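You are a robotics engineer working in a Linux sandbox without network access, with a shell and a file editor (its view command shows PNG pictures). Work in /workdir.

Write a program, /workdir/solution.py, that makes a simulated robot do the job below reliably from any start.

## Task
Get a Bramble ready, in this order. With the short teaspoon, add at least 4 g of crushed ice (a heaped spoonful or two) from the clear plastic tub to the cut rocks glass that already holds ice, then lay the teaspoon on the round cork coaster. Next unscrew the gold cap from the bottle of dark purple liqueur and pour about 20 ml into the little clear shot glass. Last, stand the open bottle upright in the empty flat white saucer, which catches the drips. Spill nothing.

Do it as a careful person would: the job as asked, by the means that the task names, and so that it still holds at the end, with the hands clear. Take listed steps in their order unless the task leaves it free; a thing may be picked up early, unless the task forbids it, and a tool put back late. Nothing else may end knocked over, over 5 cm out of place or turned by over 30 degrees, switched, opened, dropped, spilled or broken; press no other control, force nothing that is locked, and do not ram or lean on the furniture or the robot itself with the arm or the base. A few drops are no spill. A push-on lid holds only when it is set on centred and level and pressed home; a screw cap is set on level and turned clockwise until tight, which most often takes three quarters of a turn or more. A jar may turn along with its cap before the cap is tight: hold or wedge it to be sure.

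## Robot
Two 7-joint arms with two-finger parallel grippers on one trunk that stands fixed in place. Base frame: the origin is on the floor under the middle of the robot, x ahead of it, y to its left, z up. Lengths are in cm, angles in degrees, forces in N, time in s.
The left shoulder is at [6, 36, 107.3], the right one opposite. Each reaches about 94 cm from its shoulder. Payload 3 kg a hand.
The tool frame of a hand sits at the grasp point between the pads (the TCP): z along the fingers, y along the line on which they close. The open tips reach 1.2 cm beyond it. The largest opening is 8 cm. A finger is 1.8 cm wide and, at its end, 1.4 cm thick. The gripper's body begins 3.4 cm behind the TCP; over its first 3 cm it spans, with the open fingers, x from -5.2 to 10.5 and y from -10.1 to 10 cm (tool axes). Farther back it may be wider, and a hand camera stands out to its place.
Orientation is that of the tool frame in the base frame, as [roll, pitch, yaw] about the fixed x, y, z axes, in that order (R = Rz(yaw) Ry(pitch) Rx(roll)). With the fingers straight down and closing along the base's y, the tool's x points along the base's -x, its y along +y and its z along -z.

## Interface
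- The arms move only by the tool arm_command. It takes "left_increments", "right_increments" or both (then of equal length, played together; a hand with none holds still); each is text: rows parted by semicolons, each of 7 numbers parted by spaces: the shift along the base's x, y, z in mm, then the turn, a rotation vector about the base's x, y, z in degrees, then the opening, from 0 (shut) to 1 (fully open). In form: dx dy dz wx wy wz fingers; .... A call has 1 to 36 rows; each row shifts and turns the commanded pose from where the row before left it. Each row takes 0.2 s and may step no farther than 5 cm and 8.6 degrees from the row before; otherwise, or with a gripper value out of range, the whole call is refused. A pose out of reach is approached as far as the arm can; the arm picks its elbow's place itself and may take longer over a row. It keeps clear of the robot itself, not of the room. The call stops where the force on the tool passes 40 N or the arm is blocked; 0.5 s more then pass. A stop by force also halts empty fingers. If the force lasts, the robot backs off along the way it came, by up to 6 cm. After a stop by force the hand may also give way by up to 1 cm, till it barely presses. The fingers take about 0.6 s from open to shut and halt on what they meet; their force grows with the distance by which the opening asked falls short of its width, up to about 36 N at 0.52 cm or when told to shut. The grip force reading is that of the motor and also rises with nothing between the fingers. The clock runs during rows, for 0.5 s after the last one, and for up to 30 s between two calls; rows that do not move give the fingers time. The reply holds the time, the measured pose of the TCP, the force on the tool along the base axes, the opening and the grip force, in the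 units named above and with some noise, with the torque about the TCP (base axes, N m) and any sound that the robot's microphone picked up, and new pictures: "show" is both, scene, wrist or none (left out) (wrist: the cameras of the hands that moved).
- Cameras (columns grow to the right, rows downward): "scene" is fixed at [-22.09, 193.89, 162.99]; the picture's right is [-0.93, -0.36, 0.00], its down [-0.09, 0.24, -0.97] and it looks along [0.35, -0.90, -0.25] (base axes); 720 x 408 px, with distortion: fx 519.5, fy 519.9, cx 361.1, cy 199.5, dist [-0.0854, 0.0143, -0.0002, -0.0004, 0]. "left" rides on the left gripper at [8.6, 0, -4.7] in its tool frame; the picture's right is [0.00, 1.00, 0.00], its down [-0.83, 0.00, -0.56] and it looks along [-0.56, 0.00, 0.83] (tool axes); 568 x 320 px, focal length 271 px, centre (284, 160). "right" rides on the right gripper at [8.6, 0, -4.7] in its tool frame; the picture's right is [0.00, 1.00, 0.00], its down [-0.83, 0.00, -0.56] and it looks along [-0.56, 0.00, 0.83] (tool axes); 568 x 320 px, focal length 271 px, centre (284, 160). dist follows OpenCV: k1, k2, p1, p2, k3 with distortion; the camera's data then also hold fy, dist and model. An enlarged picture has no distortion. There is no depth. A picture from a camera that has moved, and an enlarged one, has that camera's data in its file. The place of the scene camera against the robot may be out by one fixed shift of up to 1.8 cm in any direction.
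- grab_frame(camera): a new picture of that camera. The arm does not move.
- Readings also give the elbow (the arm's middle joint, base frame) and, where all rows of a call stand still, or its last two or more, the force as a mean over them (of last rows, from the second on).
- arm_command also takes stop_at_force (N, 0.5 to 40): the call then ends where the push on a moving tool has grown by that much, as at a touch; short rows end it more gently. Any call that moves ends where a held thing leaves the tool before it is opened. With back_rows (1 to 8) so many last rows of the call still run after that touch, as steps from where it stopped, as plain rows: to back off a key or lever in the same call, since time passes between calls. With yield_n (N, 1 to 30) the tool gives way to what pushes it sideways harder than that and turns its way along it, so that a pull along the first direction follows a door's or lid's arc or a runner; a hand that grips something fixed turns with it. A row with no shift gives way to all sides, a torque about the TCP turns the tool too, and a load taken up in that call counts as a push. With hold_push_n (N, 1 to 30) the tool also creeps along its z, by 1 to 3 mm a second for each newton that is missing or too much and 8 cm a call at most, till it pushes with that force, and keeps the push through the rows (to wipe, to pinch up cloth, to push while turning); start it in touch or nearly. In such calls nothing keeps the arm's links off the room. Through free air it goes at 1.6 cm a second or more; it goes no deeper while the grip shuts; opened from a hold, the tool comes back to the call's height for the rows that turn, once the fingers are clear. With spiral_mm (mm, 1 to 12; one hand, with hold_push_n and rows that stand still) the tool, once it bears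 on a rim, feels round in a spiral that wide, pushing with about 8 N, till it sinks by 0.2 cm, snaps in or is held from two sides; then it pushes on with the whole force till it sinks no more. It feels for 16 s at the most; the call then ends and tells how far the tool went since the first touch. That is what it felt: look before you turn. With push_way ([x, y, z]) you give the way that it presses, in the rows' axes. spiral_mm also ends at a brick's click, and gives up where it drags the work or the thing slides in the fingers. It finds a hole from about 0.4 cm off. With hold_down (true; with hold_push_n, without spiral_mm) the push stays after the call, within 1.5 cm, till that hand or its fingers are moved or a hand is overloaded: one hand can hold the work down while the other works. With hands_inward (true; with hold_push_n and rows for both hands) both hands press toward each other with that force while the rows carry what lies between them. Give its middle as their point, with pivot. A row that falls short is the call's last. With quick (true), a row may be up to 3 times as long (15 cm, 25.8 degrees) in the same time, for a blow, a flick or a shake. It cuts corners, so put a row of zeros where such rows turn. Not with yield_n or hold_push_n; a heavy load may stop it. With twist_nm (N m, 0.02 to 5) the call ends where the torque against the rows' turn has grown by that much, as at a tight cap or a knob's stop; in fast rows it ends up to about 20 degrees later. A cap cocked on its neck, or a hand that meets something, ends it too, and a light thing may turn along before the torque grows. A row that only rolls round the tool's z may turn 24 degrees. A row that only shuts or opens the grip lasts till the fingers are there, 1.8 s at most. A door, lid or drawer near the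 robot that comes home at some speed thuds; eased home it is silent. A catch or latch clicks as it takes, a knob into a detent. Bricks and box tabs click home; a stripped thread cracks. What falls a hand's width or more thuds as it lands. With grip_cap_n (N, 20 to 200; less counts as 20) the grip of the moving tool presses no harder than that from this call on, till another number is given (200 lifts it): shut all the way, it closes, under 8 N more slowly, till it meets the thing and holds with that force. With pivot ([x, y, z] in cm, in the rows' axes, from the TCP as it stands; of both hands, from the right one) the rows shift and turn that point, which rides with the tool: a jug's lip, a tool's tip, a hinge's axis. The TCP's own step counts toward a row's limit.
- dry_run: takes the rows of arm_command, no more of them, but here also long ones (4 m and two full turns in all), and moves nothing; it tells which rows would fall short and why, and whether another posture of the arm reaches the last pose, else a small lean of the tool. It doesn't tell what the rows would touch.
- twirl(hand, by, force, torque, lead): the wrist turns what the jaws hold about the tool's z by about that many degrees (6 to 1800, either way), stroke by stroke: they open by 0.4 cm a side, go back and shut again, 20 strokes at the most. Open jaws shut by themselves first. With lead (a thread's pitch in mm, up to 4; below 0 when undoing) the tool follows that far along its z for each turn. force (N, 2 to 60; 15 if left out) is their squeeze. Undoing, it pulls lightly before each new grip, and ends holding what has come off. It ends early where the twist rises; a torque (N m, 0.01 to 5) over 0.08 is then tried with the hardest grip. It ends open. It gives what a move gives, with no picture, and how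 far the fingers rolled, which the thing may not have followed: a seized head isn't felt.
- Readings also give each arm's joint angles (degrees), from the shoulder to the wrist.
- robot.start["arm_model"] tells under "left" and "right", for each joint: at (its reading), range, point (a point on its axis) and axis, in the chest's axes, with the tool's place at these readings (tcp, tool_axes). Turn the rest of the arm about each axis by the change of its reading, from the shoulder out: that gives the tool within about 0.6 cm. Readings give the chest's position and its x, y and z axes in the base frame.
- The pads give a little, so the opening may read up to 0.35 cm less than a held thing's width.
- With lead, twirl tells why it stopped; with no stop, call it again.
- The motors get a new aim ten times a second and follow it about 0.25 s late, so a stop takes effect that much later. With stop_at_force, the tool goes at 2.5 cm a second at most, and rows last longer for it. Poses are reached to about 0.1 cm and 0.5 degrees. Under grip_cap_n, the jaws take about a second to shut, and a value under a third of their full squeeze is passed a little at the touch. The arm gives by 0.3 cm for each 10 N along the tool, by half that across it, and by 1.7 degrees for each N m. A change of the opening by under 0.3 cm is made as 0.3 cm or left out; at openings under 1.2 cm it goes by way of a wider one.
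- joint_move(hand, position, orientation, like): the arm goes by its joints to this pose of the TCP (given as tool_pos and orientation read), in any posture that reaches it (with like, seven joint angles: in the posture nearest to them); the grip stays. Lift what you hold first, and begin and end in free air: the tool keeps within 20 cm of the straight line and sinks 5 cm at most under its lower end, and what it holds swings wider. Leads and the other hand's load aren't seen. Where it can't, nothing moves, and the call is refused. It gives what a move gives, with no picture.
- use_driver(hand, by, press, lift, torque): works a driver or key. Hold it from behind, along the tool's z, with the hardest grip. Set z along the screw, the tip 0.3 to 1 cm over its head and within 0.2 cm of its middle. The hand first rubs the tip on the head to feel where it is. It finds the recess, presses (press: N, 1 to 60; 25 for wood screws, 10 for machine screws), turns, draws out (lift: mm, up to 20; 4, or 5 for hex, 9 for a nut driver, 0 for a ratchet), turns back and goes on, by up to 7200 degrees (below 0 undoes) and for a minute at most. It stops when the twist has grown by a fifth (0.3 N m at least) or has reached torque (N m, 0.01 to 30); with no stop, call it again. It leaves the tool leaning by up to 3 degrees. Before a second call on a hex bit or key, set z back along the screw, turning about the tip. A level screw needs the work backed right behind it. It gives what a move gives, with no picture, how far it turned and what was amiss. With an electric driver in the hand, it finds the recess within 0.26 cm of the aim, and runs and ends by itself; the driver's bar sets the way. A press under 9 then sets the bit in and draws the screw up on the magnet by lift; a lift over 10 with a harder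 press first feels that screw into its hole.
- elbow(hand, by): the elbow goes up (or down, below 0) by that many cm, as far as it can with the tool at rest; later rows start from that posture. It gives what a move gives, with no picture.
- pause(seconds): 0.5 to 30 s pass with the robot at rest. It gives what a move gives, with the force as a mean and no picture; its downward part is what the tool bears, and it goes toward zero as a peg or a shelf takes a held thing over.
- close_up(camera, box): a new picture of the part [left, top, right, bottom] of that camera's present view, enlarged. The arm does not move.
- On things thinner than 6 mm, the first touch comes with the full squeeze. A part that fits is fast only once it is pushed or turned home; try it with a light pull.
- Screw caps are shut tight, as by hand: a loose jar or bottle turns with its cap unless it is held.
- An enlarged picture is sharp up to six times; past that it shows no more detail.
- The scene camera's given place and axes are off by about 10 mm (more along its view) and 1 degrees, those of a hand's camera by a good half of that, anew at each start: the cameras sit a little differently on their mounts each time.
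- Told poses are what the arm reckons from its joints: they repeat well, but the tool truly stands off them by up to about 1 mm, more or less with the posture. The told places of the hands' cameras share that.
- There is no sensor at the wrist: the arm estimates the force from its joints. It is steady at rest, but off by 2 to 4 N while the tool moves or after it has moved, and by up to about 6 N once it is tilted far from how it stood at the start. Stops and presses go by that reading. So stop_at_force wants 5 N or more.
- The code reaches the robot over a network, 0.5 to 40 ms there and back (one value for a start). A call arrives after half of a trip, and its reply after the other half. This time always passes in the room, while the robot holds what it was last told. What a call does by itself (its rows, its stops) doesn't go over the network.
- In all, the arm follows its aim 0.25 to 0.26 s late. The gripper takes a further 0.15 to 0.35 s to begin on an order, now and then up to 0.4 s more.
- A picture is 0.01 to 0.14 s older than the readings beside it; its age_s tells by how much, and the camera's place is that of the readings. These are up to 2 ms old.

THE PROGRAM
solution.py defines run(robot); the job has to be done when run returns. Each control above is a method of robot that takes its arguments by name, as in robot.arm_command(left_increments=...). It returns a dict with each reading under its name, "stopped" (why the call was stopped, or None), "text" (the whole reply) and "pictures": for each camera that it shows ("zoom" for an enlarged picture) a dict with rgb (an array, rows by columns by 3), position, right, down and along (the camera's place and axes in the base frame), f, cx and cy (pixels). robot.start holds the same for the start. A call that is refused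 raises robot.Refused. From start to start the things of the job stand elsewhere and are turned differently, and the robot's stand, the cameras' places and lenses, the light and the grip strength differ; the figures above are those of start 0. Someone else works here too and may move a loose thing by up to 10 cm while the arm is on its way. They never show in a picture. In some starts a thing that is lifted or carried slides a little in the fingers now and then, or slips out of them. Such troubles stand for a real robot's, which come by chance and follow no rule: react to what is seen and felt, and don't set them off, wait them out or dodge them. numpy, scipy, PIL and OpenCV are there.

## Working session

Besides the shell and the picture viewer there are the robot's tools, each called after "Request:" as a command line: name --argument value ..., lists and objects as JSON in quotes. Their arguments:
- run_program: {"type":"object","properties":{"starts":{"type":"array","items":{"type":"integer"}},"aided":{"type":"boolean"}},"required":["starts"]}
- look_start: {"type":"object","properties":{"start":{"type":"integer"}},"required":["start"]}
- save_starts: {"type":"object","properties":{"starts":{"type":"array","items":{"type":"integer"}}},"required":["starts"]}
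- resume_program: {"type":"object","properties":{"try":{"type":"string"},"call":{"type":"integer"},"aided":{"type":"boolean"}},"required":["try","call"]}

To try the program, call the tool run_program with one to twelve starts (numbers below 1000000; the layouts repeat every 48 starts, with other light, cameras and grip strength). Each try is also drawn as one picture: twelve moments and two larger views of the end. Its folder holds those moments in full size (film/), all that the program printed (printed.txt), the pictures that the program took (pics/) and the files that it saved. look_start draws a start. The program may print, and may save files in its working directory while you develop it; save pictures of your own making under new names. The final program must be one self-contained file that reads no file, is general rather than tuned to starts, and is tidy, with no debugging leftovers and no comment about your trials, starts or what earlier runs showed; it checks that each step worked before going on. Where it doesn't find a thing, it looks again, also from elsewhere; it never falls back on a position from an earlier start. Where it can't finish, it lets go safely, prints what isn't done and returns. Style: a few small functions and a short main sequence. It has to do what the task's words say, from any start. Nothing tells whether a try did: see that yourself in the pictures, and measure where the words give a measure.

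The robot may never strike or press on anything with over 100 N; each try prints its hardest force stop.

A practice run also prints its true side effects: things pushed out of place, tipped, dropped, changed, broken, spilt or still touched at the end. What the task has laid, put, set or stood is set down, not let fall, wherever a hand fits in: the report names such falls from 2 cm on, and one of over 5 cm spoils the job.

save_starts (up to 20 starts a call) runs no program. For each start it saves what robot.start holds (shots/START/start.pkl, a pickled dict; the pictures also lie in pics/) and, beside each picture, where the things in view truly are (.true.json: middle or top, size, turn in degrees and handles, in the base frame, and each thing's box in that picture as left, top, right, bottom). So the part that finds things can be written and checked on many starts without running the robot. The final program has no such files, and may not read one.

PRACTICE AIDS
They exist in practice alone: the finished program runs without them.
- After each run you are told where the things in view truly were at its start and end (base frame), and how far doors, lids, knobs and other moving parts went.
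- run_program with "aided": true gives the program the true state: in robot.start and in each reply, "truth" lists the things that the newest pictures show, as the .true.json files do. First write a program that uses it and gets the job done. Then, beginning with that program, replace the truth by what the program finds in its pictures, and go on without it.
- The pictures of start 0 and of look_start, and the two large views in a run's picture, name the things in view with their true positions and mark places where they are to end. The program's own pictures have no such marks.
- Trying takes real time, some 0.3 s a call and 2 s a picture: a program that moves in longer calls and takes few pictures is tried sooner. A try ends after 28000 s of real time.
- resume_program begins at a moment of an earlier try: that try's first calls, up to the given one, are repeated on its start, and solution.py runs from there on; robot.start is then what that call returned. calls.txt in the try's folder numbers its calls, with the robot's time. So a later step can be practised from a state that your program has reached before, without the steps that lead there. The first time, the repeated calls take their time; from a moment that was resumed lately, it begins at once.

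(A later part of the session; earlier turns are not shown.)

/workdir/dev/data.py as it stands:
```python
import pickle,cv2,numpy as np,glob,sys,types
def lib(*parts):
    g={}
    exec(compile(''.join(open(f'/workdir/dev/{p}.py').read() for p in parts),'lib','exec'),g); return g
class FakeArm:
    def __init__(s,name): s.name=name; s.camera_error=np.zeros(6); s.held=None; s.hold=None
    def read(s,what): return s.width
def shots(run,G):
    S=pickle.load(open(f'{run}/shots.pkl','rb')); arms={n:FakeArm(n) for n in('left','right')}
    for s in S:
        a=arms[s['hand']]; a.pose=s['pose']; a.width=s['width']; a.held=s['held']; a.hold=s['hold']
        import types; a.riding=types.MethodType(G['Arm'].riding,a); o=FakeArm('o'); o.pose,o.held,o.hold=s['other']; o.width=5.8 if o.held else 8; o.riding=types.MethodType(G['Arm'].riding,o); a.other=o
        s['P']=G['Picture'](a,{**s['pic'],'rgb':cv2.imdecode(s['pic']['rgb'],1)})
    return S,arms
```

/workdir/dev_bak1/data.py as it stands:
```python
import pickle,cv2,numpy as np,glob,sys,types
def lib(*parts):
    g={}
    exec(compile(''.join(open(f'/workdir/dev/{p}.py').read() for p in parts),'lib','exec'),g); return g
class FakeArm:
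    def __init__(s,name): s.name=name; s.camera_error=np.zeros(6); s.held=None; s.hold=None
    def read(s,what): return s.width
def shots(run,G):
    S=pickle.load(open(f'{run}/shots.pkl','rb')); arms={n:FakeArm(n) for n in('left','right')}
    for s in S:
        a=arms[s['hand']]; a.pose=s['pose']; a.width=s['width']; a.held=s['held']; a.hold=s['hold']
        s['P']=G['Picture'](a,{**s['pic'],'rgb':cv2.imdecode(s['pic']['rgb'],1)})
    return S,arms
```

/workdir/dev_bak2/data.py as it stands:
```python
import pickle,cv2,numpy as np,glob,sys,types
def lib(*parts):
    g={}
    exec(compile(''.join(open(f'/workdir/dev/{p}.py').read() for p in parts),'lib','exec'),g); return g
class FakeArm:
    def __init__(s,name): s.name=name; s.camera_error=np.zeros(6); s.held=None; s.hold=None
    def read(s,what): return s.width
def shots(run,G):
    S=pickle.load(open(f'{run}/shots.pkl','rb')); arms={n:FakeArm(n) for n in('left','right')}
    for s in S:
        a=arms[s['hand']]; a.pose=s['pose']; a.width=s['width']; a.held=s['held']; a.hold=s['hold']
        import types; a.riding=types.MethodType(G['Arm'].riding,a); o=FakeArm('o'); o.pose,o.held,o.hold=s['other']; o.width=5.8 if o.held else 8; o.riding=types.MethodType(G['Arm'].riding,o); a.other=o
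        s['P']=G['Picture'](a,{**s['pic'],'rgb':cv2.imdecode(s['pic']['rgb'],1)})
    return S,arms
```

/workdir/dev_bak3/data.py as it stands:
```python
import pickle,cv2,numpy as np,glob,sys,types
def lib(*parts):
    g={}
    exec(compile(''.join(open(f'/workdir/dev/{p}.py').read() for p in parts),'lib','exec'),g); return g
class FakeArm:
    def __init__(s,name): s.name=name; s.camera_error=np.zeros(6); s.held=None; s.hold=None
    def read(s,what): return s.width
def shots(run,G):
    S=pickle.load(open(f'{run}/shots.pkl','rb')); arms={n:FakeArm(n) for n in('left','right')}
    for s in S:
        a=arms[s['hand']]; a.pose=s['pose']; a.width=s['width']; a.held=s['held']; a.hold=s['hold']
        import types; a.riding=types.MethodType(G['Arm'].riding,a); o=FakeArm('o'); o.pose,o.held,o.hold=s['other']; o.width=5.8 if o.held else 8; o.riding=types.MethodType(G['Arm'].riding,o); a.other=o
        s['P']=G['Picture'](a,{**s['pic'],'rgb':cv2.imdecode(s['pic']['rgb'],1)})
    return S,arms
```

```bash
cd /workdir && cat dev/p2c_looks.py dev/trace.py dev/spy.py
```

```text
# ---------------------------------------------------------------- finding things

UNSEEN = ("unseen", (0, 0, 0), (300, 300, 0, SHAPES["bottle"][3]))


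def overview(arm, point, heading):
    """A picture of the counter about the point, from well above and along about this heading."""
    views = list(product((44, 54, 66), (0, -15, 15, -35, 35), (62, 50, 40)))
    arm.reach([[view_pose(point, distance, heading + turn, down)] for distance, turn, down in views],
              [distance / 25 + abs(turn) / 30 - down / 30 for distance, turn, down in views])
    return snapshot(arm)


def find_counter(bar):
    """Find the tub, and the counter's front edge before it; returns the pictures that show them."""
    pictures = [snapshot(arm) for arm in bar.arms]
    for heading, arm in product((0, -35, 35, None), bar.arms):
        tub, score = locate(pictures, "tub", (62, 0, 0), (30, 66), step=1.2)
        if score > FAINTLY:
            inward = min(tub[2] - 90, tub[2] + 90, key=lambda way: swing(way, bearing(tub)))
            bar.edge, _ = locate(pictures, "counter", (*(over(tub) - 23 * toward(inward))[:2], inward), (7, 0), turn=25, step=0.8)
            bar.places["tub"] = tub
            return pictures
        if heading is None:
            raise Setback("the tub is not to be found")
        pictures = [pictures[-1], overview(arm, over(arm.shoulder / 2 + 62 * toward(heading)), heading)]


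def survey(bar):
    """Look the counter over with both cameras, and note where everything stands."""
    bar.places, bar.clutter = {}, [UNSEEN]
    pictures = find_counter(bar)
    bar.fence(-200, 200)
    bar.clutter.append(UNSEEN)
    for arm, views in zip(bar.arms, (((20, -70), (8, 0), (5, 70)), ((35, 70), (50, 0), (66, -60)))):
        for along, turn in views:
            with suppress(Setback):
                pictures.append(overview(arm, bar.spot(along, 14), bar.edge[2] + turn))
        arm.park()

    def search(name):
        return locate(pictures, name, (*bar.spot(25, 17)[:2], bar.edge[2]), (17, 60), step=0.9)

    landmarks = [(name, search(name)[0], 0) for name in ("coaster", "saucer", "shot glass")]
    calibrate(bar, pictures, landmarks + [("tub", bar.places["tub"], 0), ("cap", search("bottle")[0], 20.6)])
    bar.edge, _ = locate(pictures, "counter", bar.edge, (3, 0), turn=5)
    found = {name: search(name) for name in ("rocks glass", "coaster", "bottle", "shot glass", "saucer")}
    found["tub"] = locate(pictures, "tub", bar.places["tub"], (3, 3), turn=10)
    bar.places = {name: place for name, (place, _) in found.items()}
    bar.places["teaspoon"] = (*bar.spot(3, 7)[:2], 0)
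    alongs = [bar.along_and_depth(place)[0] for place in bar.places.values()]
    board, score = locate(pictures, "lemon board", (*bar.spot(max(alongs) + 30, 13)[:2], bar.edge[2]), (6, 24), turn=5)
    bar.fence(min(alongs) - 25, bar.along_and_depth(board)[0] - 1 if score > CLEARLY else max(alongs) + 9)
    for name in [name for name, (_, score) in found.items() if score < CLEARLY] + ["teaspoon"]:
        find(bar, name)


def sight(picture, name, around=None):
    """Look for a thing about a place, or its last one, and note where it is; returns whether it was seen."""
    places, least = picture.arm.bar.places, {"teaspoon": 0.35, "tub": CLEARLY}.get(name, FAINTLY)
    around = around or places[name]
    place, score = locate([picture], name, around, (2, 1.5), turn=8)
    if score < 0.62:
        rival, rival_score = locate([picture], name, around, (12, 12), turn=180 if name == "teaspoon" else 25, share=0.9)
        if rival_score > max(least + 0.07, score + 0.04 + 0.015 * apart(rival, around)):
            place, score = rival, rival_score
    if score > least:
        places[name] = place
    return score > least or score > least - 0.11 and apart(place, places[name]) < 0.6


def find(bar, name, arm=None, looks=8):
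    """The place of a thing: as this arm sees it, else from nearby, else from a sweep along the counter."""
    if arm and sight(snapshot(arm), name):
        return bar.places[name]
    last, heading = bar.places[name], None
    sweep = [(*bar.spot(bar.along_and_depth(last)[0] + shift, 14)[:2], last[2]) for shift in (0, -20, 20, -40, 40)]
    for guess, distances in [(last, (28, 38, 52, 66, 85)), *product([last, last, *sweep], [(42, 60, 85)])][:looks]:
        point = over(guess, SHAPES[name][3] / 2)
        for arm in sorted((arm for arm in bar.arms if not arm.held), key=lambda arm: apart(arm.shoulder, point)):
            with suppress(Setback):
                heading = look_at(arm, point, name, distances, avoid=heading)
                if sight(snapshot(arm), name, guess):
                    return bar.places[name]
                break
    raise Setback(f"the {name} is not to be found")


# ---------------------------------------------------------------- measuring

BOWL = np.array([4.65, 0.0, 1.2])
WALL_HEIGHTS = np.arange(0.4, 5.4, 0.04)


def ice_sites(arm):
    """Points on the ice in the tub's own axes, with their heights from two pictures taken side by side."""
    look_at(arm, over(arm.bar.places["tub"], 4), "tub", distances=(26, 32), downs=(80, 70))
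    tub = find(arm.bar, "tub", arm)
    pictures, (position, axes) = [close_up(arm, over(tub, 5), 11)], arm.pose
    arm.follow([(position + 5 * axes[:, 1], axes)])
    pictures.append(close_up(arm, over(tub, 5), 11))
    if None in pictures:
        raise Setback("the tub is out of view")
    heights, likeness = np.arange(1, 8, 0.2), []
    for height in heights:
        plane = grid(over(tub, height), toward(tub[2]), toward(tub[2] + 90), (8, 5.5), 0.1)
        a, b = (np.nan_to_num(picture.sample(plane).mean(2)) for picture in pictures)
        a, b = (image - cv2.GaussianBlur(image, (0, 0), 4) for image in (a, b))
        ab, aa, bb = cv2.split(cv2.GaussianBlur(np.dstack([a * b, a * a, b * b]), (0, 0), 7))
        likeness.append(ab / np.sqrt(aa * bb + 1))
    relief = heights[np.argmax(likeness, 0)]
    return [np.array([x, y, np.median(relief[70 + 10 * x:91 + 10 * x, 47 + 10 * y:64 + 10 * y])])
            for x, y in product((-4, -3, -2, 0, 2, 3, 4), (-2, 0, 2))]


def spoonfuls(arm):
    """How much the teaspoon's bowl glitters; a heap of ice adds about 1."""
    picture, (position, axes) = snapshot(arm), arm.load_pose
    return np.nanmean(picture.sample(grid(position + axes @ BOWL, *axes.T[:2], (1.4, 0.8), 0.1), sparkle(picture.rgb, 0))) / 0.45


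def wall_brightness(picture, glass):
    """The log brightness of the shot glass's near wall, in rows from the bottom up."""
    around = ring(1, 0, 80, 80) @ spin(UP, bearing(picture.camera()[0] - over(glass))).T
    wall = np.array([over(glass, height) + (1.95 + 0.108 * height) * around for height in WALL_HEIGHTS])
    return np.log(picture.sample(wall).mean(2) + 10) - np.log(np.median(picture.rgb) + 10)


def dark_depth(darkening):
    """The height of the band in which the wall has grown dark nearly all the way round."""
    total = np.cumsum(np.clip(darkening, 0, 0.44) - 0.22, 0)
    gain = total - np.minimum.accumulate(total)
    top, dark = gain.argmax(0), gain.max(0) > 0.9
    bottom = np.where(np.arange(len(total))[:, None] <= top, total, np.inf).argmin(0)
    return np.percentile((WALL_HEIGHTS[top] - WALL_HEIGHTS[bottom])[dark], 12) if dark.mean() > 0.5 else 0.0


def millilitres(depth):
    return np.pi * depth * (1.6 + 0.065 * depth) ** 2


import time as _time, traceback as _tb
VERBOSE=[True]
np.set_printoptions(precision=1,suppress=True,linewidth=200)
_plan=Arm.plan; _strain=Arm.strain; _LOG=[]
def _ease(self,q,blocks,others):
    balls = self.balls(q); body = balls[:, :BARE_ARM]
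    room = gaps(balls, blocks).min(1); floor=(body[..., 2] - body[..., 3]).min(1) - COUNTER
    d=np.linalg.norm(balls[:,:,None,:3]-others[:,:3],axis=-1)-balls[...,3:]-others[:,3]
    play = np.minimum(q - self.linkage.low, self.linkage.high - q).min(1)
    j = self.linkage.forward(q)[3]
    return np.stack([room,floor,d.min((1,2)),play,10*np.sqrt(np.abs(np.linalg.eigvalsh(j @ j.transpose(0, 2, 1))[:, 0]))],1)
def _strain2(self,q,blocks,others):
    r=_strain(self,q,blocks,others); _LOG.append((q,blocks,others,r)); return r
def _plan2(self,paths,*a,**k):
    _LOG.clear(); t=_time.process_time(); r=_plan(self,paths,*a,**k)
    who=[f.name for f in _tb.extract_stack() if f.name not in('reach','glide','straight_way','approach','_plan2')][-1]
    if VERBOSE[0] and (who!='rise' or r is None):
        if r is None:
            print('  plan FAILED',who,self.name,len(paths),self.read('joint angles'))
            for q,b,o,x in _LOG[-4:]:
                e=_ease(self,q,b,o); print('     n',len(q),'finite',np.isfinite(x).sum(),'bad',(e<[.3,.3,.96,3.6,.36]).sum(0),'e.g.',q[0],e[0])
        else:
            e=_ease(self,r[1],*_LOG[-1][1:3])
            print('  plan',who,self.name,'%d/%d'%(r[0],len(paths)),'end',paths[r[0]][-1][0],'q',r[1][-1].round(),'ease',e.min(0),'cpu %.1f'%(_time.process_time()-t))
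    return r
Arm.plan=_plan2; Arm.strain=_strain2

_can=Arm.can_follow
def _can2(self,path):
    r=_can(self,path)
    if not r and VERBOSE[0]: print('  DRY RUN says no:',self.bar.robot.dry_run(**self.increments(self.legs(path)))['text'][:300])
    return r
Arm.can_follow=_can2


import json as _json, pickle as _pickle
NAMES={'teaspoon':'teaspoon','ice tub':'tub','cut rocks glass':'rocks glass','spare coaster':'coaster','blackberry liqueur bottle':'bottle','shot glass':'shot glass','lemon slice dish':'saucer','lid':'cap'}
TRUTH={}; SEEN=set(); SHOTS=[]; BAR=[]; LOG=open('log.txt','w'); CALLS=[0]
def log(*a): print(*a,file=LOG,flush=True)
def say(*a): print(*a); log(*a)
class Spy:
    def __init__(s,robot):
        s.robot=robot; s.start=robot.start; s.Refused=robot.Refused; s.last=robot.start; s.note(robot.start)
    def note(s,r):
        SEEN.clear()
        for t in r.get('truth',[]):
            n=NAMES.get(t['name'])
            if n:
                old=TRUTH.get(n); SEEN.add(n)
                if old and not old.get('held') and not any(a.held==n for a in BAR[0].arms) and apart(old['centre'],t['centre'])>.8 and n!='cap':
                    say('  ** MOVED',n,np.array(old['centre']),'->',np.array(t['centre']),'yaw',old['yaw'],t['yaw'],'tilt',t['tilt'],'t',old['t'],s.last.get('time'))
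                TRUTH[n]=dict(t,t=s.last.get('time'))
        for a in BAR[0].arms if BAR else ():
            if a.held in TRUTH: TRUTH[a.held]['held']=True
    def __getattr__(s,name):
        def call(**k):
            r=getattr(s.robot,name)(**k); CALLS[0]+=1
            if 'time' in r: s.last=r
            s.note(r)
            if r.get('stopped'): (log if 'as much as was asked' in r['stopped'] or name=='twirl' else say)('  stop:',name,r['stopped'][:160],'t',r['time'],[f.name for f in _tb.extract_stack()][-6:-3])
            for key in r:
                if 'sound' in key or 'heard' in key: say('  SOUND',r[key],r.get('time'))
            if name in('grab_frame','close_up'):
                pic=list(r['pictures'].values())[0]; a=[a for a in BAR[0].arms if a.name==k['camera']][0]
                who=[f.name for f in _tb.extract_stack()][-8:-2]
                SHOTS.append(dict(pic={**pic,'rgb':cv2.imencode('.png',pic['rgb'])[1]},kind=name,hand=a.name,pose=a.pose,q=a.read('joint angles'),width=float(a.read('width')),held=a.held,hold=a.hold,other=(a.other.pose,a.other.held,a.other.hold),tag=who[-2] if who[-1] in('snapshot','close_up') else who[-1],who=who,truth={n:dict(t) for n,t in TRUTH.items()},seen=set(SEEN),places=dict(BAR[0].places),edge=BAR[0].edge,time=s.last['time'],error=a.camera_error.copy(),call=CALLS[0]))
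            return r
        return call
def true_place(n):
    t=TRUTH[n]; return (t['centre'][0],t['centre'][1],t['yaw'] if n in('tub','teaspoon') else 0)
def miss(n,p):
    if n not in TRUTH: return 0,0
    t=true_place(n); return apart(t,p),(swing(t[2],p[2]) if n=='teaspoon' else min(swing(t[2],p[2]),swing(t[2]+180,p[2])) if n=='tub' else 0)
_locate=locate; SC=[]
def locate(P,name,*a,**k):
    r=_locate(P,name,*a,**k); SC.append(r[1]); return r
_sight=sight
def sight(picture,name,around=None):
    SC.clear(); r=_sight(picture,name,around); d,y=miss(name,BAR[0].places[name])
    (say if not r or d>.8 or y>6 else log)('  sight',name,picture.arm.name,r,'miss %.1f/%.0f'%(d,y),['%.2f'%s for s in SC],'shot',len(SHOTS)-1,'t',BAR[0].reading['time']); return r
_refit=refit
def refit(holder,picture,name,*a):
    def off():
        t=TRUTH[holder.held]; p,A=holder.load_pose; return A.T@(np.array(t['centre'])-p-A@[0,0,SHAPES[holder.held][3]/2]),t['tilt']-np.degrees(np.arccos(min(1,A[2,2])))
    h=holder.hold
    if holder.held not in SEEN: _refit(holder,picture,name,*a); r=h is not holder.hold; (log if r else say)('  refit',name,r); return r
    o=off(); _refit(holder,picture,name,*a); r=h is not holder.hold; n=off()
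    (say if not r or abs(n[1])>7 or np.linalg.norm(n[0])>.7 or np.linalg.norm(o[0])>.9 else log)('  refit',name,r,'off %s %.0f -> %s %.0f'%(*o,*n),'w',holder.read('width'),'shot',len(SHOTS)-1); return r
_spoonfuls=spoonfuls; NOTES=[]
def spoonfuls(arm):
    r=_spoonfuls(arm); NOTES.append('%.2f'%r); return r
_dark=dark_depth
def dark_depth(d):
    r=_dark(d); w=(d>.35).mean(); A=[a for a in BAR[0].arms if a.held=='bottle'][0].load_pose[1]
    if w>.003 and (r>0 or not NOTES or NOTES[-1][-2:]!=':0'): NOTES.append('%.1f:%.0f'%(np.degrees(np.arccos(A[2,2])),millilitres(r)))
    return r
_sites=ice_sites
def ice_sites(arm):
    r=_sites(arm); NOTES.append('ice %.1f-%.1f'%(min(s[2] for s in r),max(s[2] for s in r))); log(np.array(r)[:,2]); return r
_shifted=shifted
def shifted(P,name,*a):
    r=_shifted(P,name,*a)
    if name=='cap' and 'cap' in TRUTH: NOTES.append('cap %s %.2f'%(r[0]+UP-TRUTH['cap']['centre'],r[1]))
    return r
_persist=persist
def persist(bar,step):
    t=bar.reading['time']; c=_time.process_time(); log('==',step.__name__,t,'call',CALLS[0]); r=_persist(bar,step)
    if step is survey: NOTES.append(' '.join('%s %.1f'%(n[:3],miss(n,p)[0]) for n,p in bar.places.items())+' board %.0f'%(bar.along_and_depth(bar.clutter[5][1])[0]-200 if len(bar.clutter)>5 else 0))
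    (say if NOTES or not r else log)('=',step.__name__,'%.0f-%.0f'%(t,bar.reading['time']),'cpu %.0f'%(_time.process_time()-c),*NOTES); NOTES.clear(); return r
_Bar=Bar
def Bar(robot):
    BAR.append(_Bar(robot)); return BAR[0]
_run=run
def run(robot):
    VERBOSE[0]=False; t0=_time.time()
    try: _run(Spy(robot)); say('end %.0f real %.0f'%(BAR[0].reading['time'],_time.time()-t0))
    except Exception as e: print('FAILED',repr(e),[f'{f.name}:{f.lineno}' for f in _tb.extract_tb(e.__traceback__)])
    _pickle.dump(SHOTS,open('shots.pkl','wb'))
```

Request:
run_program --starts '[11,10,12,0,14,15,16,17]' --aided true

```text
start 11: the program ran to its end; ended at 409 s after 317 calls; force stops 0; side effects: none; picture: runs/025_start11/film.png
truly, at the start (base frame, cm): teaspoon middle [53.0, 10.8, 90.7], turned 109.0 degrees; ice tub middle [72.0, 20.0, 94.3], turned 90.0 degrees; cut rocks glass middle [68.2, -4.4, 94.8], turned 164.0 degrees; spare coaster middle [59.9, 36.7, 90.3], turned 90.0 degrees; blackberry liqueur bottle middle [70.3, -19.1, 101.1], turned 57.0 degrees; shot glass middle [57.6, -12.5, 93.0], turned 145.0 degrees; lemon slice dish middle [64.1, -35.6, 90.9], turned -118.0 degrees; lid middle [70.3, -19.1, 111.6], turned 57.0 degrees
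truly, at the end (base frame, cm): teaspoon middle [59.8, 37.6, 91.2], turned -80.0 degrees; ice tub middle [72.0, 20.0, 94.3], turned 90.0 degrees; cut rocks glass middle [68.2, -4.4, 94.8], turned 164.0 degrees; spare coaster middle [59.9, 36.6, 90.3], turned 90.0 degrees; blackberry liqueur bottle middle [63.9, -35.4, 101.6], turned 68.0 degrees; shot glass middle [57.6, -12.5, 93.0], turned 145.0 degrees; lemon slice dish middle [64.1, -35.6, 90.9], turned -118.0 degrees
truly, parts that move: cat's switch slides from 0 (shut) to 8 (open) mm: 0 at the start, 0 to 0 on the way, 0 at the end
= survey 0-51 cpu 25 roc 0.1 coa 0.3 bot 0.1 sho 0.1 sau 0.1 tub 0.2 tea 0.1 board 83
  refit empty bowl True off [-1.1  0.2 -0.5] 13 -> [-0.   0.  -0.1] 2 w 0.56 shot 20
  refit empty bowl True off [-0.9 -0.  -0.3] 13 -> [ 0.1  0.  -0.1] 4 w 0.5 shot 26
= add_ice 51-192 cpu 17 ice 2.8-6.8 1.42 0.66 1.52 1.05 1.63 0.39
= uncap 217-277 cpu 2 cap [ 0.1  0.  -0.2] 0.85
= pour 298-379 cpu 10 84.6:0 85.2:3 85.2:7 85.2:8 85.5:9 85.5:13 85.5:15 85.5:16 86.1:17 86.1:20 81.3:22
Done: the ice is in, and 22 ml are poured.
end 409 real 1007

start 10: the program ran to its end; ended at 448 s after 383 calls; force stops 0; side effects: none; picture: runs/025_start10/film.png
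truly, at the start (base frame, cm): teaspoon middle [59.3, 21.4, 90.7], turned -121.0 degrees; ice tub middle [77.0, 25.0, 94.3], turned 90.0 degrees; cut rocks glass middle [75.9, 6.5, 94.8], turned -127.0 degrees; spare coaster middle [61.7, 39.7, 90.3], turned -66.0 degrees; blackberry liqueur bottle middle [78.9, -35.7, 101.1], turned -19.0 degrees; shot glass middle [70.3, -11.4, 93.0], turned -82.0 degrees; lemon slice dish middle [60.3, -46.3, 90.9], turned 109.0 degrees; lid middle [78.9, -35.7, 111.6], turned -19.0 degrees
truly, at the end (base frame, cm): teaspoon middle [61.6, 40.4, 91.2], turned -80.0 degrees; ice tub middle [77.0, 25.0, 94.3], turned 90.0 degrees; cut rocks glass middle [75.9, 6.5, 94.8], turned -127.0 degrees; spare coaster middle [61.7, 39.7, 90.3], turned -66.0 degrees; blackberry liqueur bottle middle [59.5, -45.4, 101.6], turned -39.0 degrees; shot glass middle [70.3, -11.4, 93.0], turned -82.0 degrees; lemon slice dish middle [60.3, -46.3, 90.9], turned 109.0 degrees
truly, parts that move: top bar drawer unit drawer slides from 0 (shut) to 475 (open) mm: 0 at the start, 0 to 0 on the way, 0 at the end
= survey 0-50 cpu 24 roc 0.1 coa 0.1 bot 0.1 sho 0.2 sau 0.0 tub 0.1 tea 0.1 board 85
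= add_ice 50-193 cpu 20 ice 2.8-6.6 1.53 0.33 1.49 0.33
= uncap 216-286 cpu 2 cap [-0.1 -0.1  0.1] 0.79
= pour 308-415 cpu 16 74.5:0 86.7:4 86.7:6 86.7:7 86.7:9 86.7:10 87.1:10 87.1:15 87.1:17 87.1:18 87.1:21 82.5:20
  sight bottle right True miss 1.1/0 ['0.67'] shot 110 t 434.6
Done: the ice is in, and 20 ml are poured.
end 448 real 1117

start 12: the program ran to its end; ended at 459 s after 361 calls; force stops 0; side effects: none; picture: runs/025_start12/film.png
truly, at the start (base frame, cm): teaspoon middle [59.4, 31.9, 90.7], turned 123.0 degrees; ice tub middle [75.0, 29.9, 94.3], turned -91.0 degrees; cut rocks glass middle [73.6, 12.6, 94.8], turned 88.0 degrees; spare coaster middle [63.3, 49.9, 90.3], turned -19.0 degrees; blackberry liqueur bottle middle [79.4, -18.3, 101.1], turned 15.0 degrees; shot glass middle [64.4, 2.5, 93.0], turned 134.0 degrees; lemon slice dish middle [65.2, -40.6, 90.9], turned -1.0 degrees; lid middle [79.4, -18.3, 111.6], turned 15.0 degrees; steel shaker middle [94.5, -22.5, 99.8], turned 90.0 degrees; spirit measure middle [89.5, -12.5, 95.4], turned 90.0 degrees; bar spoon middle [86.6, -29.5, 91.4], turned 91.0 degrees
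truly, at the end (base frame, cm): teaspoon middle [63.9, 50.1, 91.2], turned -140.0 degrees; ice tub middle [75.0, 29.9, 94.3], turned -91.0 degrees; cut rocks glass middle [73.6, 12.6, 94.8], turned 88.0 degrees; spare coaster middle [63.2, 49.9, 90.3], turned -19.0 degrees; blackberry liqueur bottle middle [65.1, -40.1, 101.6], turned -6.0 degrees; shot glass middle [64.4, 2.5, 93.0], turned 134.0 degrees; lemon slice dish middle [65.2, -40.6, 90.9], turned -1.0 degrees
truly, parts that move: top bar drawer unit drawer slides from 0 (shut) to 475 (open) mm: 0 at the start, 0 to 0 on the way, 0 at the end; second bar drawer unit drawer slides from 0 (shut) to 475 (open) mm: 0 at the start, 0 to 0 on the way, 0 at the end
= survey 0-48 cpu 23 roc 0.2 coa 0.4 bot 0.0 sho 0.1 sau 0.2 tub 0.0 tea 0.3 board 86
  stop: arm_command stopped in row 4 (left hand): the held thing left the tool; the commanded pose is now the measured one t 73.7 ['add_ice', 'take_spoon', 'follow']
Setback: the left arm did not get there: stopped in row 4 (left hand): the held thing left the tool; the commanded pose is now the measured one.
= add_ice 48-238 cpu 30 ice 3.2-7.0 ice 3.0-6.8 1.39 0.28 1.46 0.56
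= uncap 263-332 cpu 2 cap [-0.2 -0.   0.3] 0.81
  refit neck False off [ 0.  -0.1 -0.4] 0 -> [ 0.  -0.1 -0.4] 0 w 5.94 shot 46
= pour 351-427 cpu 11 86.9:0 86.9:6 86.9:7 87.5:9 87.5:12 87.5:15 87.5:17 87.5:20 82.1:20
Done: the ice is in, and 20 ml are poured.
end 459 real 1075

start 0: the program ran to its end; ended at 377 s after 303 calls; force stops 0; side effects: none; picture: runs/025_start0/film.png
truly, at the start (base frame, cm): teaspoon middle [56.4, 19.3, 90.7], turned 16.0 degrees; ice tub middle [72.0, 25.0, 94.3], turned 90.0 degrees; cut rocks glass middle [71.7, 3.7, 94.8], turned -85.0 degrees; spare coaster middle [56.6, 33.9, 90.3], turned 150.0 degrees; blackberry liqueur bottle middle [73.4, -16.3, 101.1], turned -77.0 degrees; shot glass middle [61.2, -12.6, 93.0], turned 30.0 degrees; lemon slice dish middle [56.8, -30.1, 90.9], turned -125.0 degrees; lid middle [73.4, -16.3, 111.6], turned -77.0 degrees
truly, at the end (base frame, cm): teaspoon middle [56.9, 34.7, 91.2], turned -82.0 degrees; ice tub middle [72.0, 25.0, 94.3], turned 90.0 degrees; cut rocks glass middle [71.7, 3.7, 94.8], turned -85.0 degrees; spare coaster middle [57.0, 34.0, 90.3], turned 148.0 degrees; blackberry liqueur bottle middle [56.7, -29.9, 101.6], turned -31.0 degrees; shot glass middle [61.2, -12.6, 93.0], turned 30.0 degrees; lemon slice dish middle [56.8, -30.1, 90.9], turned -125.0 degrees; lemon half middle [58.0, -75.0, 94.0], turned 140.0 degrees
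truly, parts that move: right glass cupboard door turns from 0 (shut) to 108 (open) degrees: 0 at the start, 0 to 0 on the way, 0 at the end; top bar drawer unit drawer slides from 0 (shut) to 475 (open) mm: 0 at the start, 0 to 0 on the way, 0 at the end
= survey 0-49 cpu 22 roc 0.4 coa 0.1 bot 0.2 sho 0.2 sau 0.1 tub 0.1 tea 0.2 board 85
= add_ice 49-157 cpu 14 ice 2.8-6.6 1.61 0.29 1.47 0.27
= uncap 181-249 cpu 4 cap [-0. -0. -0.] 0.78
= pour 270-349 cpu 9 85.4:0 87.3:5 87.3:8 87.3:11 87.3:13 87.8:14 87.8:17 87.8:18 87.8:20 83.0:21
  sight bottle right True miss 1.2/0 ['0.63'] shot 79 t 365.8
Done: the ice is in, and 21 ml are poured.
end 377 real 898

start 14: the program ran to its end; ended at 424 s after 351 calls; force stops 0; side effects: none; picture: runs/025_start14/film.png
truly, at the start (base frame, cm): teaspoon middle [54.2, 17.9, 90.7], turned -149.0 degrees; ice tub middle [72.0, 30.0, 94.3], turned 90.0 degrees; cut rocks glass middle [70.3, 12.7, 94.8], turned 104.0 degrees; spare coaster middle [55.9, 33.9, 90.3], turned -44.0 degrees; blackberry liqueur bottle middle [67.8, -3.3, 101.1], turned -110.0 degrees; shot glass middle [58.1, 7.4, 93.0], turned -139.0 degrees; lemon slice dish middle [60.7, -27.5, 90.9], turned -27.0 degrees; lid middle [67.8, -3.3, 111.6], turned -110.0 degrees; steel shaker middle [89.5, -22.5, 99.8], turned 90.0 degrees; bar spoon middle [81.6, -29.5, 91.4], turned 91.0 degrees; spirit measure middle [84.5, -12.5, 95.4], turned 90.0 degrees
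truly, at the end (base frame, cm): teaspoon middle [55.5, 34.4, 91.2], turned -60.0 degrees; ice tub middle [72.0, 30.0, 94.3], turned 90.0 degrees; cut rocks glass middle [70.3, 12.7, 94.8], turned 104.0 degrees; spare coaster middle [55.8, 33.8, 90.3], turned -44.0 degrees; blackberry liqueur bottle middle [60.4, -27.6, 101.6], turned -156.0 degrees; shot glass middle [58.1, 7.4, 93.0], turned -139.0 degrees; lemon slice dish middle [60.7, -27.5, 90.9], turned -27.0 degrees; lemon half middle [58.0, -70.0, 94.0], turned 140.0 degrees
= survey 0-48 cpu 22 roc 0.0 coa 0.2 bot 0.1 sho 0.2 sau 0.1 tub 0.2 tea 0.0 board 85
  ** MOVED teaspoon [54.2 17.9 90.7] -> [55.5 12.6 90.7] yaw -149.0 -135.0 tilt 0 t 63.6 67.8
= add_ice 48-204 cpu 25 ice 2.4-6.2 1.44 0.32 1.44 0.37
= uncap 229-286 cpu 3 cap [-0.1  0.  -0.1] 0.79
= pour 310-392 cpu 11 73.9:0 85.4:2 85.3:3 85.3:7 85.3:7 85.9:10 85.9:13 85.9:15 85.9:18 85.9:19 80.8:18
  sight bottle right True miss 1.2/0 ['0.56', '0.56'] shot 92 t 412.6
Done: the ice is in, and 18 ml are poured.
end 424 real 1048

start 15: the program ran to its end; ended at 592 s after 487 calls; force stops 0; side effects: none; picture: runs/025_start15/film.png
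truly, at the start (base frame, cm): teaspoon middle [54.6, 12.5, 90.7], turned -49.0 degrees; ice tub middle [72.0, 25.0, 94.3], turned 90.0 degrees; cut rocks glass middle [70.9, 0.5, 94.8], turned -93.0 degrees; spare coaster middle [59.0, 34.7, 90.3], turned -178.0 degrees; blackberry liqueur bottle middle [73.2, -20.1, 101.1], turned -148.0 degrees; shot glass middle [62.1, -3.2, 93.0], turned -78.0 degrees; lemon slice dish middle [64.5, -33.4, 90.9], turned -179.0 degrees; lid middle [73.2, -20.1, 111.6], turned -148.0 degrees; steel shaker middle [89.5, -27.5, 99.8], turned 90.0 degrees; bar spoon middle [81.6, -34.5, 91.4], turned 91.0 degrees
truly, at the end (base frame, cm): teaspoon middle [59.0, 35.3, 91.2], turned -80.0 degrees; ice tub middle [72.0, 25.0, 94.3], turned 90.0 degrees; cut rocks glass middle [70.9, 0.5, 94.8], turned -93.0 degrees; spare coaster middle [59.1, 34.7, 90.3], turned -179.0 degrees; blackberry liqueur bottle middle [64.2, -32.9, 101.6], turned -163.0 degrees; shot glass middle [62.1, -3.2, 93.0], turned -78.0 degrees; lemon slice dish middle [64.5, -33.4, 90.9], turned -179.0 degrees; lemon half middle [58.0, -75.0, 94.0], turned 140.0 degrees
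= survey 0-51 cpu 23 roc 0.0 coa 0.2 bot 0.1 sho 0.0 sau 0.0 tub 0.2 tea 0.2 board 85
  ** MOVED teaspoon [54.6 12.5 90.7] -> [63.7 10.5 90.7] yaw -49.0 -44.0 tilt 13 t 77.7 80.1
Setback: the fingers missed the teaspoon.
  sight teaspoon left False miss 9.3/5 ['0.01', '0.34'] shot 17 t 124.1
  sight teaspoon left False miss 9.3/5 ['0.00', '0.32'] shot 18 t 132.5
  ** MOVED teaspoon [63.6 10.3 90.7] -> [63.4  9.4 90.7] yaw -43.0 -38.0 tilt 4 t 156.8 158.0
Setback: the fingers missed the teaspoon.
  ** MOVED teaspoon [63.5  9.5 90.7] -> [63.2  8.4 90.7] yaw -31.0 -26.0 tilt 4 t 201.4 202.6
Setback: the fingers missed the teaspoon.
= add_ice 51-374 cpu 46 ice 2.6-6.4 ice 2.6-6.4 ice 2.8-6.8 ice 2.6-6.4 1.00 0.14 1.02 0.12
= uncap 398-458 cpu 3 cap [ 0.   0.1 -0.2] 0.84
= pour 480-563 cpu 12 87.6:0 87.7:5 87.7:8 87.7:8 88.0:11 88.0:13 88.0:14 88.0:17 88.0:17 88.7:18 88.6:20 83.5:20
Done: the ice is in, and 20 ml are poured.
end 592 real 1243

start 16: the program ran to its end; ended at 427 s after 349 calls; force stops 0; side effects: none; picture: runs/025_start16/film.png
truly, at the start (base frame, cm): teaspoon middle [57.0, 28.0, 90.7], turned -180.0 degrees; ice tub middle [72.0, 30.0, 94.3], turned 90.0 degrees; cut rocks glass middle [66.7, 12.2, 94.8], turned -159.0 degrees; spare coaster middle [62.0, 47.3, 90.3], turned 60.0 degrees; blackberry liqueur bottle middle [74.3, -4.7, 101.1], turned -11.0 degrees; shot glass middle [57.2, 7.7, 93.0], turned 101.0 degrees; lemon slice dish middle [60.9, -24.7, 90.9], turned 100.0 degrees; lid middle [74.3, -4.7, 111.6], turned -11.0 degrees
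truly, at the end (base frame, cm): teaspoon middle [62.4, 47.8, 91.2], turned -119.0 degrees; ice tub middle [72.0, 30.0, 94.3], turned 90.0 degrees; cut rocks glass middle [66.7, 12.2, 94.8], turned -159.0 degrees; spare coaster middle [62.1, 47.1, 90.3], turned 60.0 degrees; blackberry liqueur bottle middle [60.8, -24.0, 101.6], turned 45.0 degrees; shot glass middle [57.2, 7.7, 93.0], turned 102.0 degrees; lemon slice dish middle [60.9, -24.7, 90.9], turned 100.0 degrees; lemon half middle [58.0, -70.0, 94.0], turned 140.0 degrees
truly, parts that move: top bar drawer unit drawer slides from 0 (shut) to 475 (open) mm: 0 at the start, 0 to 0 on the way, 0 at the end
= survey 0-53 cpu 25 roc 0.2 coa 0.1 bot 0.1 sho 0.1 sau 0.0 tub 0.0 tea 0.3 board 85
  ** MOVED teaspoon [58.6 58.  90.7] -> [64.5 56.7 90.7] yaw -179.0 -179.0 tilt 13 t 107.9 109.8
  ** MOVED teaspoon [64.6 56.7 90.7] -> [68.1 56.1 90.7] yaw -179.0 -180.0 tilt 13 t 109.8 112.7
= add_ice 53-211 cpu 27 ice 2.8-6.6 1.19 0.35 1.36 0.38
= uncap 234-292 cpu 2 cap [0. 0. 0.] 0.85
= pour 314-397 cpu 11 88.0:0 88.2:2 88.2:5 88.2:7 88.2:9 88.2:11 88.2:12 88.2:14 88.2:14 88.6:15 88.6:15 89.1:16 89.1:17 89.1:22 84.5:22
  sight bottle right True miss 1.1/0 ['0.59', '0.59'] shot 89 t 416.1
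Done: the ice is in, and 22 ml are poured.
end 427 real 1072

start 17: the program ran to its end; ended at 418 s after 333 calls; force stops 0; side effects: none; picture: runs/025_start17/film.png
truly, at the start (base frame, cm): teaspoon middle [56.3, 23.3, 90.7], turned 146.0 degrees; ice tub middle [72.0, 30.0, 94.3], turned 90.0 degrees; cut rocks glass middle [71.6, 9.8, 94.8], turned 155.0 degrees; spare coaster middle [62.3, 47.4, 90.3], turned 82.0 degrees; blackberry liqueur bottle middle [56.8, -7.1, 101.1], turned 87.0 degrees; shot glass middle [57.7, 6.0, 93.0], turned -129.0 degrees; lemon slice dish middle [60.8, -23.8, 90.9], turned -10.0 degrees; lid middle [56.8, -7.1, 111.6], turned 87.0 degrees
truly, at the end (base frame, cm): teaspoon middle [62.0, 47.8, 91.2], turned -60.0 degrees; ice tub middle [72.0, 30.0, 94.3], turned 90.0 degrees; cut rocks glass middle [71.6, 9.8, 94.8], turned 155.0 degrees; spare coaster middle [62.3, 47.4, 90.3], turned 82.0 degrees; blackberry liqueur bottle middle [60.6, -24.0, 101.6], turned 102.0 degrees; shot glass middle [57.7, 6.0, 93.0], turned -129.0 degrees; lemon slice dish middle [60.8, -23.8, 90.9], turned -10.0 degrees; lemon half middle [58.0, -70.0, 94.0], turned 140.0 degrees
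truly, parts that move: top bar drawer unit drawer slides from 0 (shut) to 475 (open) mm: 0 at the start, 0 to 0 on the way, 0 at the end
= survey 0-50 cpu 23 roc 0.2 coa 0.1 bot 0.1 sho 0.0 sau 0.0 tub 0.1 tea 0.3 board 86
  ** MOVED teaspoon [56.3 23.3 90.7] -> [57.9 18.  90.7] yaw 146.0 150.0 tilt 13 t 66.5 69.9
  ** MOVED teaspoon [58.  17.9 90.7] -> [59.4 14.2 90.7] yaw 150.0 154.0 tilt 0 t 69.9 72.9
= add_ice 50-211 cpu 30 ice 2.8-6.6 1.28 0.24 1.35 0.21
= uncap 234-290 cpu 3 cap [-0.1  0.1 -0.1] 0.81
= pour 312-389 cpu 9 86.0:0 85.9:3 85.9:4 86.3:5 86.3:8 86.3:10 86.9:11 86.9:16 86.9:18 86.9:22 81.9:21
  sight bottle right True miss 1.0/0 ['0.56', '0.56'] shot 81 t 407.2
Done: the ice is in, and 21 ml are poured.
end 418 real 1010
```

```bash
cd /workdir && cat runs/025_start15/log.txt | head -90; cat sh.py; cat t39.py
```

```text
== survey 0.0 call 0
  sight teaspoon left True miss 0.2/1 ['0.09', '0.58'] shot 8 t 51.1
= survey 0-51 cpu 23 roc 0.0 coa 0.2 bot 0.1 sho 0.0 sau 0.0 tub 0.2 tea 0.2 board 85
== add_ice 51.1 call 36
  sight tub left True miss 0.1/0 ['0.81'] shot 9 t 59.7
[2.6 2.6 3.  2.6 2.6 4.  2.8 3.8 4.  4.  4.4 4.6 4.8 5.4 5.8 5.6 5.8 6.2 5.8 6.  6.4]
  sight teaspoon left True miss 0.1/1 ['0.58', '0.58'] shot 12 t 73.0
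  sight teaspoon left True miss 0.0/0 ['0.64'] shot 13 t 76.3
  ** MOVED teaspoon [54.6 12.5 90.7] -> [63.7 10.5 90.7] yaw -49.0 -44.0 tilt 13 t 77.7 80.1
  stop: arm_command stopped in row 16 (left hand): the force on the tool changed by as much as was asked; the commanded pose now lies on the row's line, as far along as the tool go t 83.7 ['take_spoon', 'press_level', 'touch_down']
  sight tub left True miss 0.1/0 ['0.79'] shot 14 t 109.8
[2.6 2.6 2.8 2.6 2.6 3.8 2.6 3.6 4.  3.8 4.4 4.6 4.6 5.2 5.6 5.6 5.8 6.2 5.6 5.8 6.4]
  sight teaspoon left False miss 9.3/5 ['0.01', '0.34'] shot 17 t 124.1
  sight teaspoon left False miss 9.3/5 ['0.00', '0.32'] shot 18 t 132.5
  sight teaspoon left True miss 0.5/1 ['-0.00', '0.49'] shot 19 t 139.8
  sight teaspoon left True miss 0.3/2 ['0.68'] shot 20 t 148.2
  sight teaspoon left True miss 0.2/1 ['0.62', '0.41'] shot 21 t 150.2
  ** MOVED teaspoon [63.6 10.3 90.7] -> [63.4  9.4 90.7] yaw -43.0 -38.0 tilt 4 t 156.8 158.0
  sight tub left True miss 0.1/0 ['0.82'] shot 22 t 177.9
[2.8 2.8 3.  2.8 3.  4.  3.  3.8 4.2 4.2 4.6 4.8 5.  5.6 6.  5.8 6.  6.4 6.  6.2 6.8]
  sight teaspoon left True miss 0.2/0 ['0.64'] shot 25 t 188.6
  sight teaspoon left True miss 0.1/0 ['0.63'] shot 26 t 194.3
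  sight teaspoon left True miss 0.1/1 ['0.70'] shot 27 t 196.3
  ** MOVED teaspoon [63.5  9.5 90.7] -> [63.2  8.4 90.7] yaw -31.0 -26.0 tilt 4 t 201.4 202.6
  sight rocks glass left True miss 0.1/0 ['0.68'] shot 28 t 217.0
  sight coaster left True miss 0.1/0 ['0.81'] shot 29 t 223.1
  sight bottle right True miss 0.2/0 ['0.68'] shot 30 t 229.5
  sight shot glass right True miss 0.2/0 ['0.76'] shot 31 t 233.9
  sight saucer right True miss 0.3/0 ['0.95'] shot 32 t 238.7
  sight tub left True miss 0.1/0 ['0.80'] shot 33 t 244.0
  sight teaspoon left True miss 0.4/1 ['0.43', '0.43'] shot 34 t 250.0
  sight tub left True miss 0.1/0 ['0.83'] shot 35 t 269.3
[2.6 2.8 3.2 2.6 2.8 4.  2.8 3.8 4.2 4.  4.4 4.6 4.8 5.4 5.8 5.6 5.8 6.2 5.6 6.  6.4]
  sight teaspoon left True miss 0.2/1 ['0.51', '0.51'] shot 38 t 284.1
  sight teaspoon left True miss 0.1/0 ['0.58', '0.58'] shot 39 t 286.9
  stop: arm_command stopped in row 15 (left hand): the force on the tool changed by as much as was asked; the commanded pose now lies on the row's line, as far along as the tool go t 295.3 ['take_spoon', 'press_level', 'touch_down']
  refit empty bowl True off [-0.   0.1  0. ] 1 -> [-0.1 -0.   0.1] -0 w 0.69 shot 40
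  sight tub left True miss 0.1/0 ['0.66'] shot 41 t 314.8
  sight tub left True miss 0.1/0 ['0.46', '0.33'] shot 42 t 316.6
  sight rocks glass left True miss 0.1/0 ['0.35', '0.27'] shot 43 t 330.2
  refit empty bowl True off [-0.  -0.1  0. ] 1 -> [-0.1 -0.   0.1] 1 w 0.69 shot 46
  sight tub left True miss 0.1/0 ['0.60', '0.40'] shot 47 t 347.5
  sight tub left True miss 0.1/0 ['0.45', '0.30'] shot 48 t 349.7
  sight rocks glass left True miss 0.1/0 ['0.39', '0.33'] shot 49 t 363.8
= add_ice 51-374 cpu 46 ice 2.6-6.4 ice 2.6-6.4 ice 2.8-6.8 ice 2.6-6.4 1.00 0.14 1.02 0.12
== lay_spoon 374.1 call 289
  refit empty bowl True off [-0.1 -0.   0.1] 2 -> [-0.2 -0.1 -0.1] -0 w 0.69 shot 52
  sight coaster left True miss 0.1/0 ['0.88'] shot 53 t 381.0
  sight coaster left True miss 0.1/0 ['0.88'] shot 54 t 382.7
  stop: arm_command stopped in row 16 (left hand): the force on the tool changed by as much as was asked; the commanded pose now lies on the row's line, as far along as the tool go t 388.0 ['lay_spoon', 'set_down', 'touch_down']
  sight teaspoon left True miss 0.4/1 ['0.54', '0.54'] shot 55 t 390.4
  sight coaster left True miss 0.1/0 ['0.70'] shot 56 t 390.4
= lay_spoon 374-398 cpu 4
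== uncap 397.6 call 311
  sight bottle right True miss 0.2/0 ['0.66'] shot 57 t 404.9
  sight bottle right True miss 0.1/0 ['0.67'] shot 58 t 406.1
  sight bottle right True miss 0.1/0 ['0.67'] shot 59 t 407.2
  stop: twirl it has come off its thread and is still held t 455.5 ['persist', 'persist', 'uncap']
= uncap 398-458 cpu 3 cap [ 0.   0.1 -0.2] 0.84
== put_cap_away 457.7 call 339
  stop: arm_command stopped in row 18 (left hand): the force on the tool changed by as much as was asked; the commanded pose now lies on the row's line, as far along as the tool go t 472.6 ['put_aside', 'set_down', 'touch_down']
= put_cap_away 458-480 cpu 1
== pour 480.3 call 352
  sight shot glass left True miss 0.2/0 ['0.84'] shot 62 t 485.5
  sight shot glass left True miss 0.2/0 ['0.84'] shot 63 t 504.9
  refit neck True off [-0.1 -0.1  0. ] -0 -> [-0.1  0.2 -0.4] -1 w 5.94 shot 64
= pour 480-563 cpu 12 87.6:0 87.7:5 87.7:8 87.7:8 88.0:11 88.0:13 88.0:14 88.0:17 88.0:17 88.7:18 88.6:20 83.5:20
== stand_bottle 562.7 call 465
  sight saucer left True miss 0.3/0 ['0.63'] shot 106 t 572.8
  stop: arm_command stopped in row 14 (right hand): the force on the tool changed by as much as was asked; the commanded pose now lies on the row's line, as far along as the tool g t 577.3 ['release_bottle', 'set_down', 'touch_down']
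  sight bottle right True miss 0.8/0 ['0.63'] shot 107 t 580.7
  sight saucer left True miss 0.2/0 ['0.51', '0.51'] shot 108 t 580.7
= stand_bottle 563-592 cpu 2
end 592 real 1243
"""python3 sh.py run out cols [tag|indices] [crop]"""
import sys; sys.path.insert(0,'/workdir/dev')
from data import *; from mont import mont
G=lib('p1_motion','p2_camera','p2b_vision','p2c_looks'); globals().update(G); np.set_printoptions(precision=2,suppress=True,linewidth=200)
def load(run):
    S,arms=shots(f'/workdir/runs/{run}',G)
    for s in S: arms[s['hand']].camera_error=s['error']
    return S,arms
def tp(s,n):
    t=s['truth'][n]; return (t['centre'][0],t['centre'][1],t['yaw'] if n in ("tub","teaspoon") else 0)
def lab(im,t):
    im=np.ascontiguousarray(im[:,:,::-1]); cv2.putText(im,t,(3,14),0,.45,(0,0,0),3); cv2.putText(im,t,(3,14),0,.45,(0,255,0),1); return im
def bowlcrop(s,r=50,k=2,marks=True):
    p,R=s['pose']; pos,ax=p+R@s['hold'][0],R@s['hold'][1]; P=s['P']; x,y=P.pixels(pos+ax@BOWL).astype(int)
    im=cv2.resize(P.rgb,None,fx=k,fy=k,interpolation=cv2.INTER_CUBIC)
    if marks:
        for u,v in P.pixels(pos+np.array(bowl(2.25,1.4,14))@ax.T): cv2.circle(im,(int((u+.5)*k),int((v+.5)*k)),1,(255,0,0),-1)
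    return im[max(0,(y-r)*k):(y+r+25)*k,(x-r)*k:(x+r)*k]
if __name__=='__main__':
    S,_=load(sys.argv[1]); sel=sys.argv[4:]
    idx=[i for i,s in enumerate(S) if str(i) in sel or s['tag'] in sel]
    mont([lab(S[i]['P'].rgb,f"{i} {S[i]['tag']} {S[i]['time']}") for i in idx],int(sys.argv[3]),sys.argv[2])
from sh import *
ims=[]
for a in sys.argv[1:]:
    run,i,n=a.split(':'); S,_=load(run); s=S[int(i)]; P=s['P']; im=P.rgb.copy(); pl=tp(s,n) if n in s['truth'] else s['places'][n]
    eye=P.camera()[0]; A=spin(UP,pl[2] if n in ("tub","teaspoon") else bearing(eye-over(pl)))
    for (x,y),e in zip(P.pixels(over(pl)+OUTLINES[n][:3].T@A.T),OUTLINES[n][6]):
        if e>0 and abs(x)<2e3 and abs(y)<2e3: cv2.circle(im,(int(x+.5),int(y+.5)),1,(255,0,0),-1)
    ims.append(lab(im,a))
mont(ims,3,'v/a.png')
```

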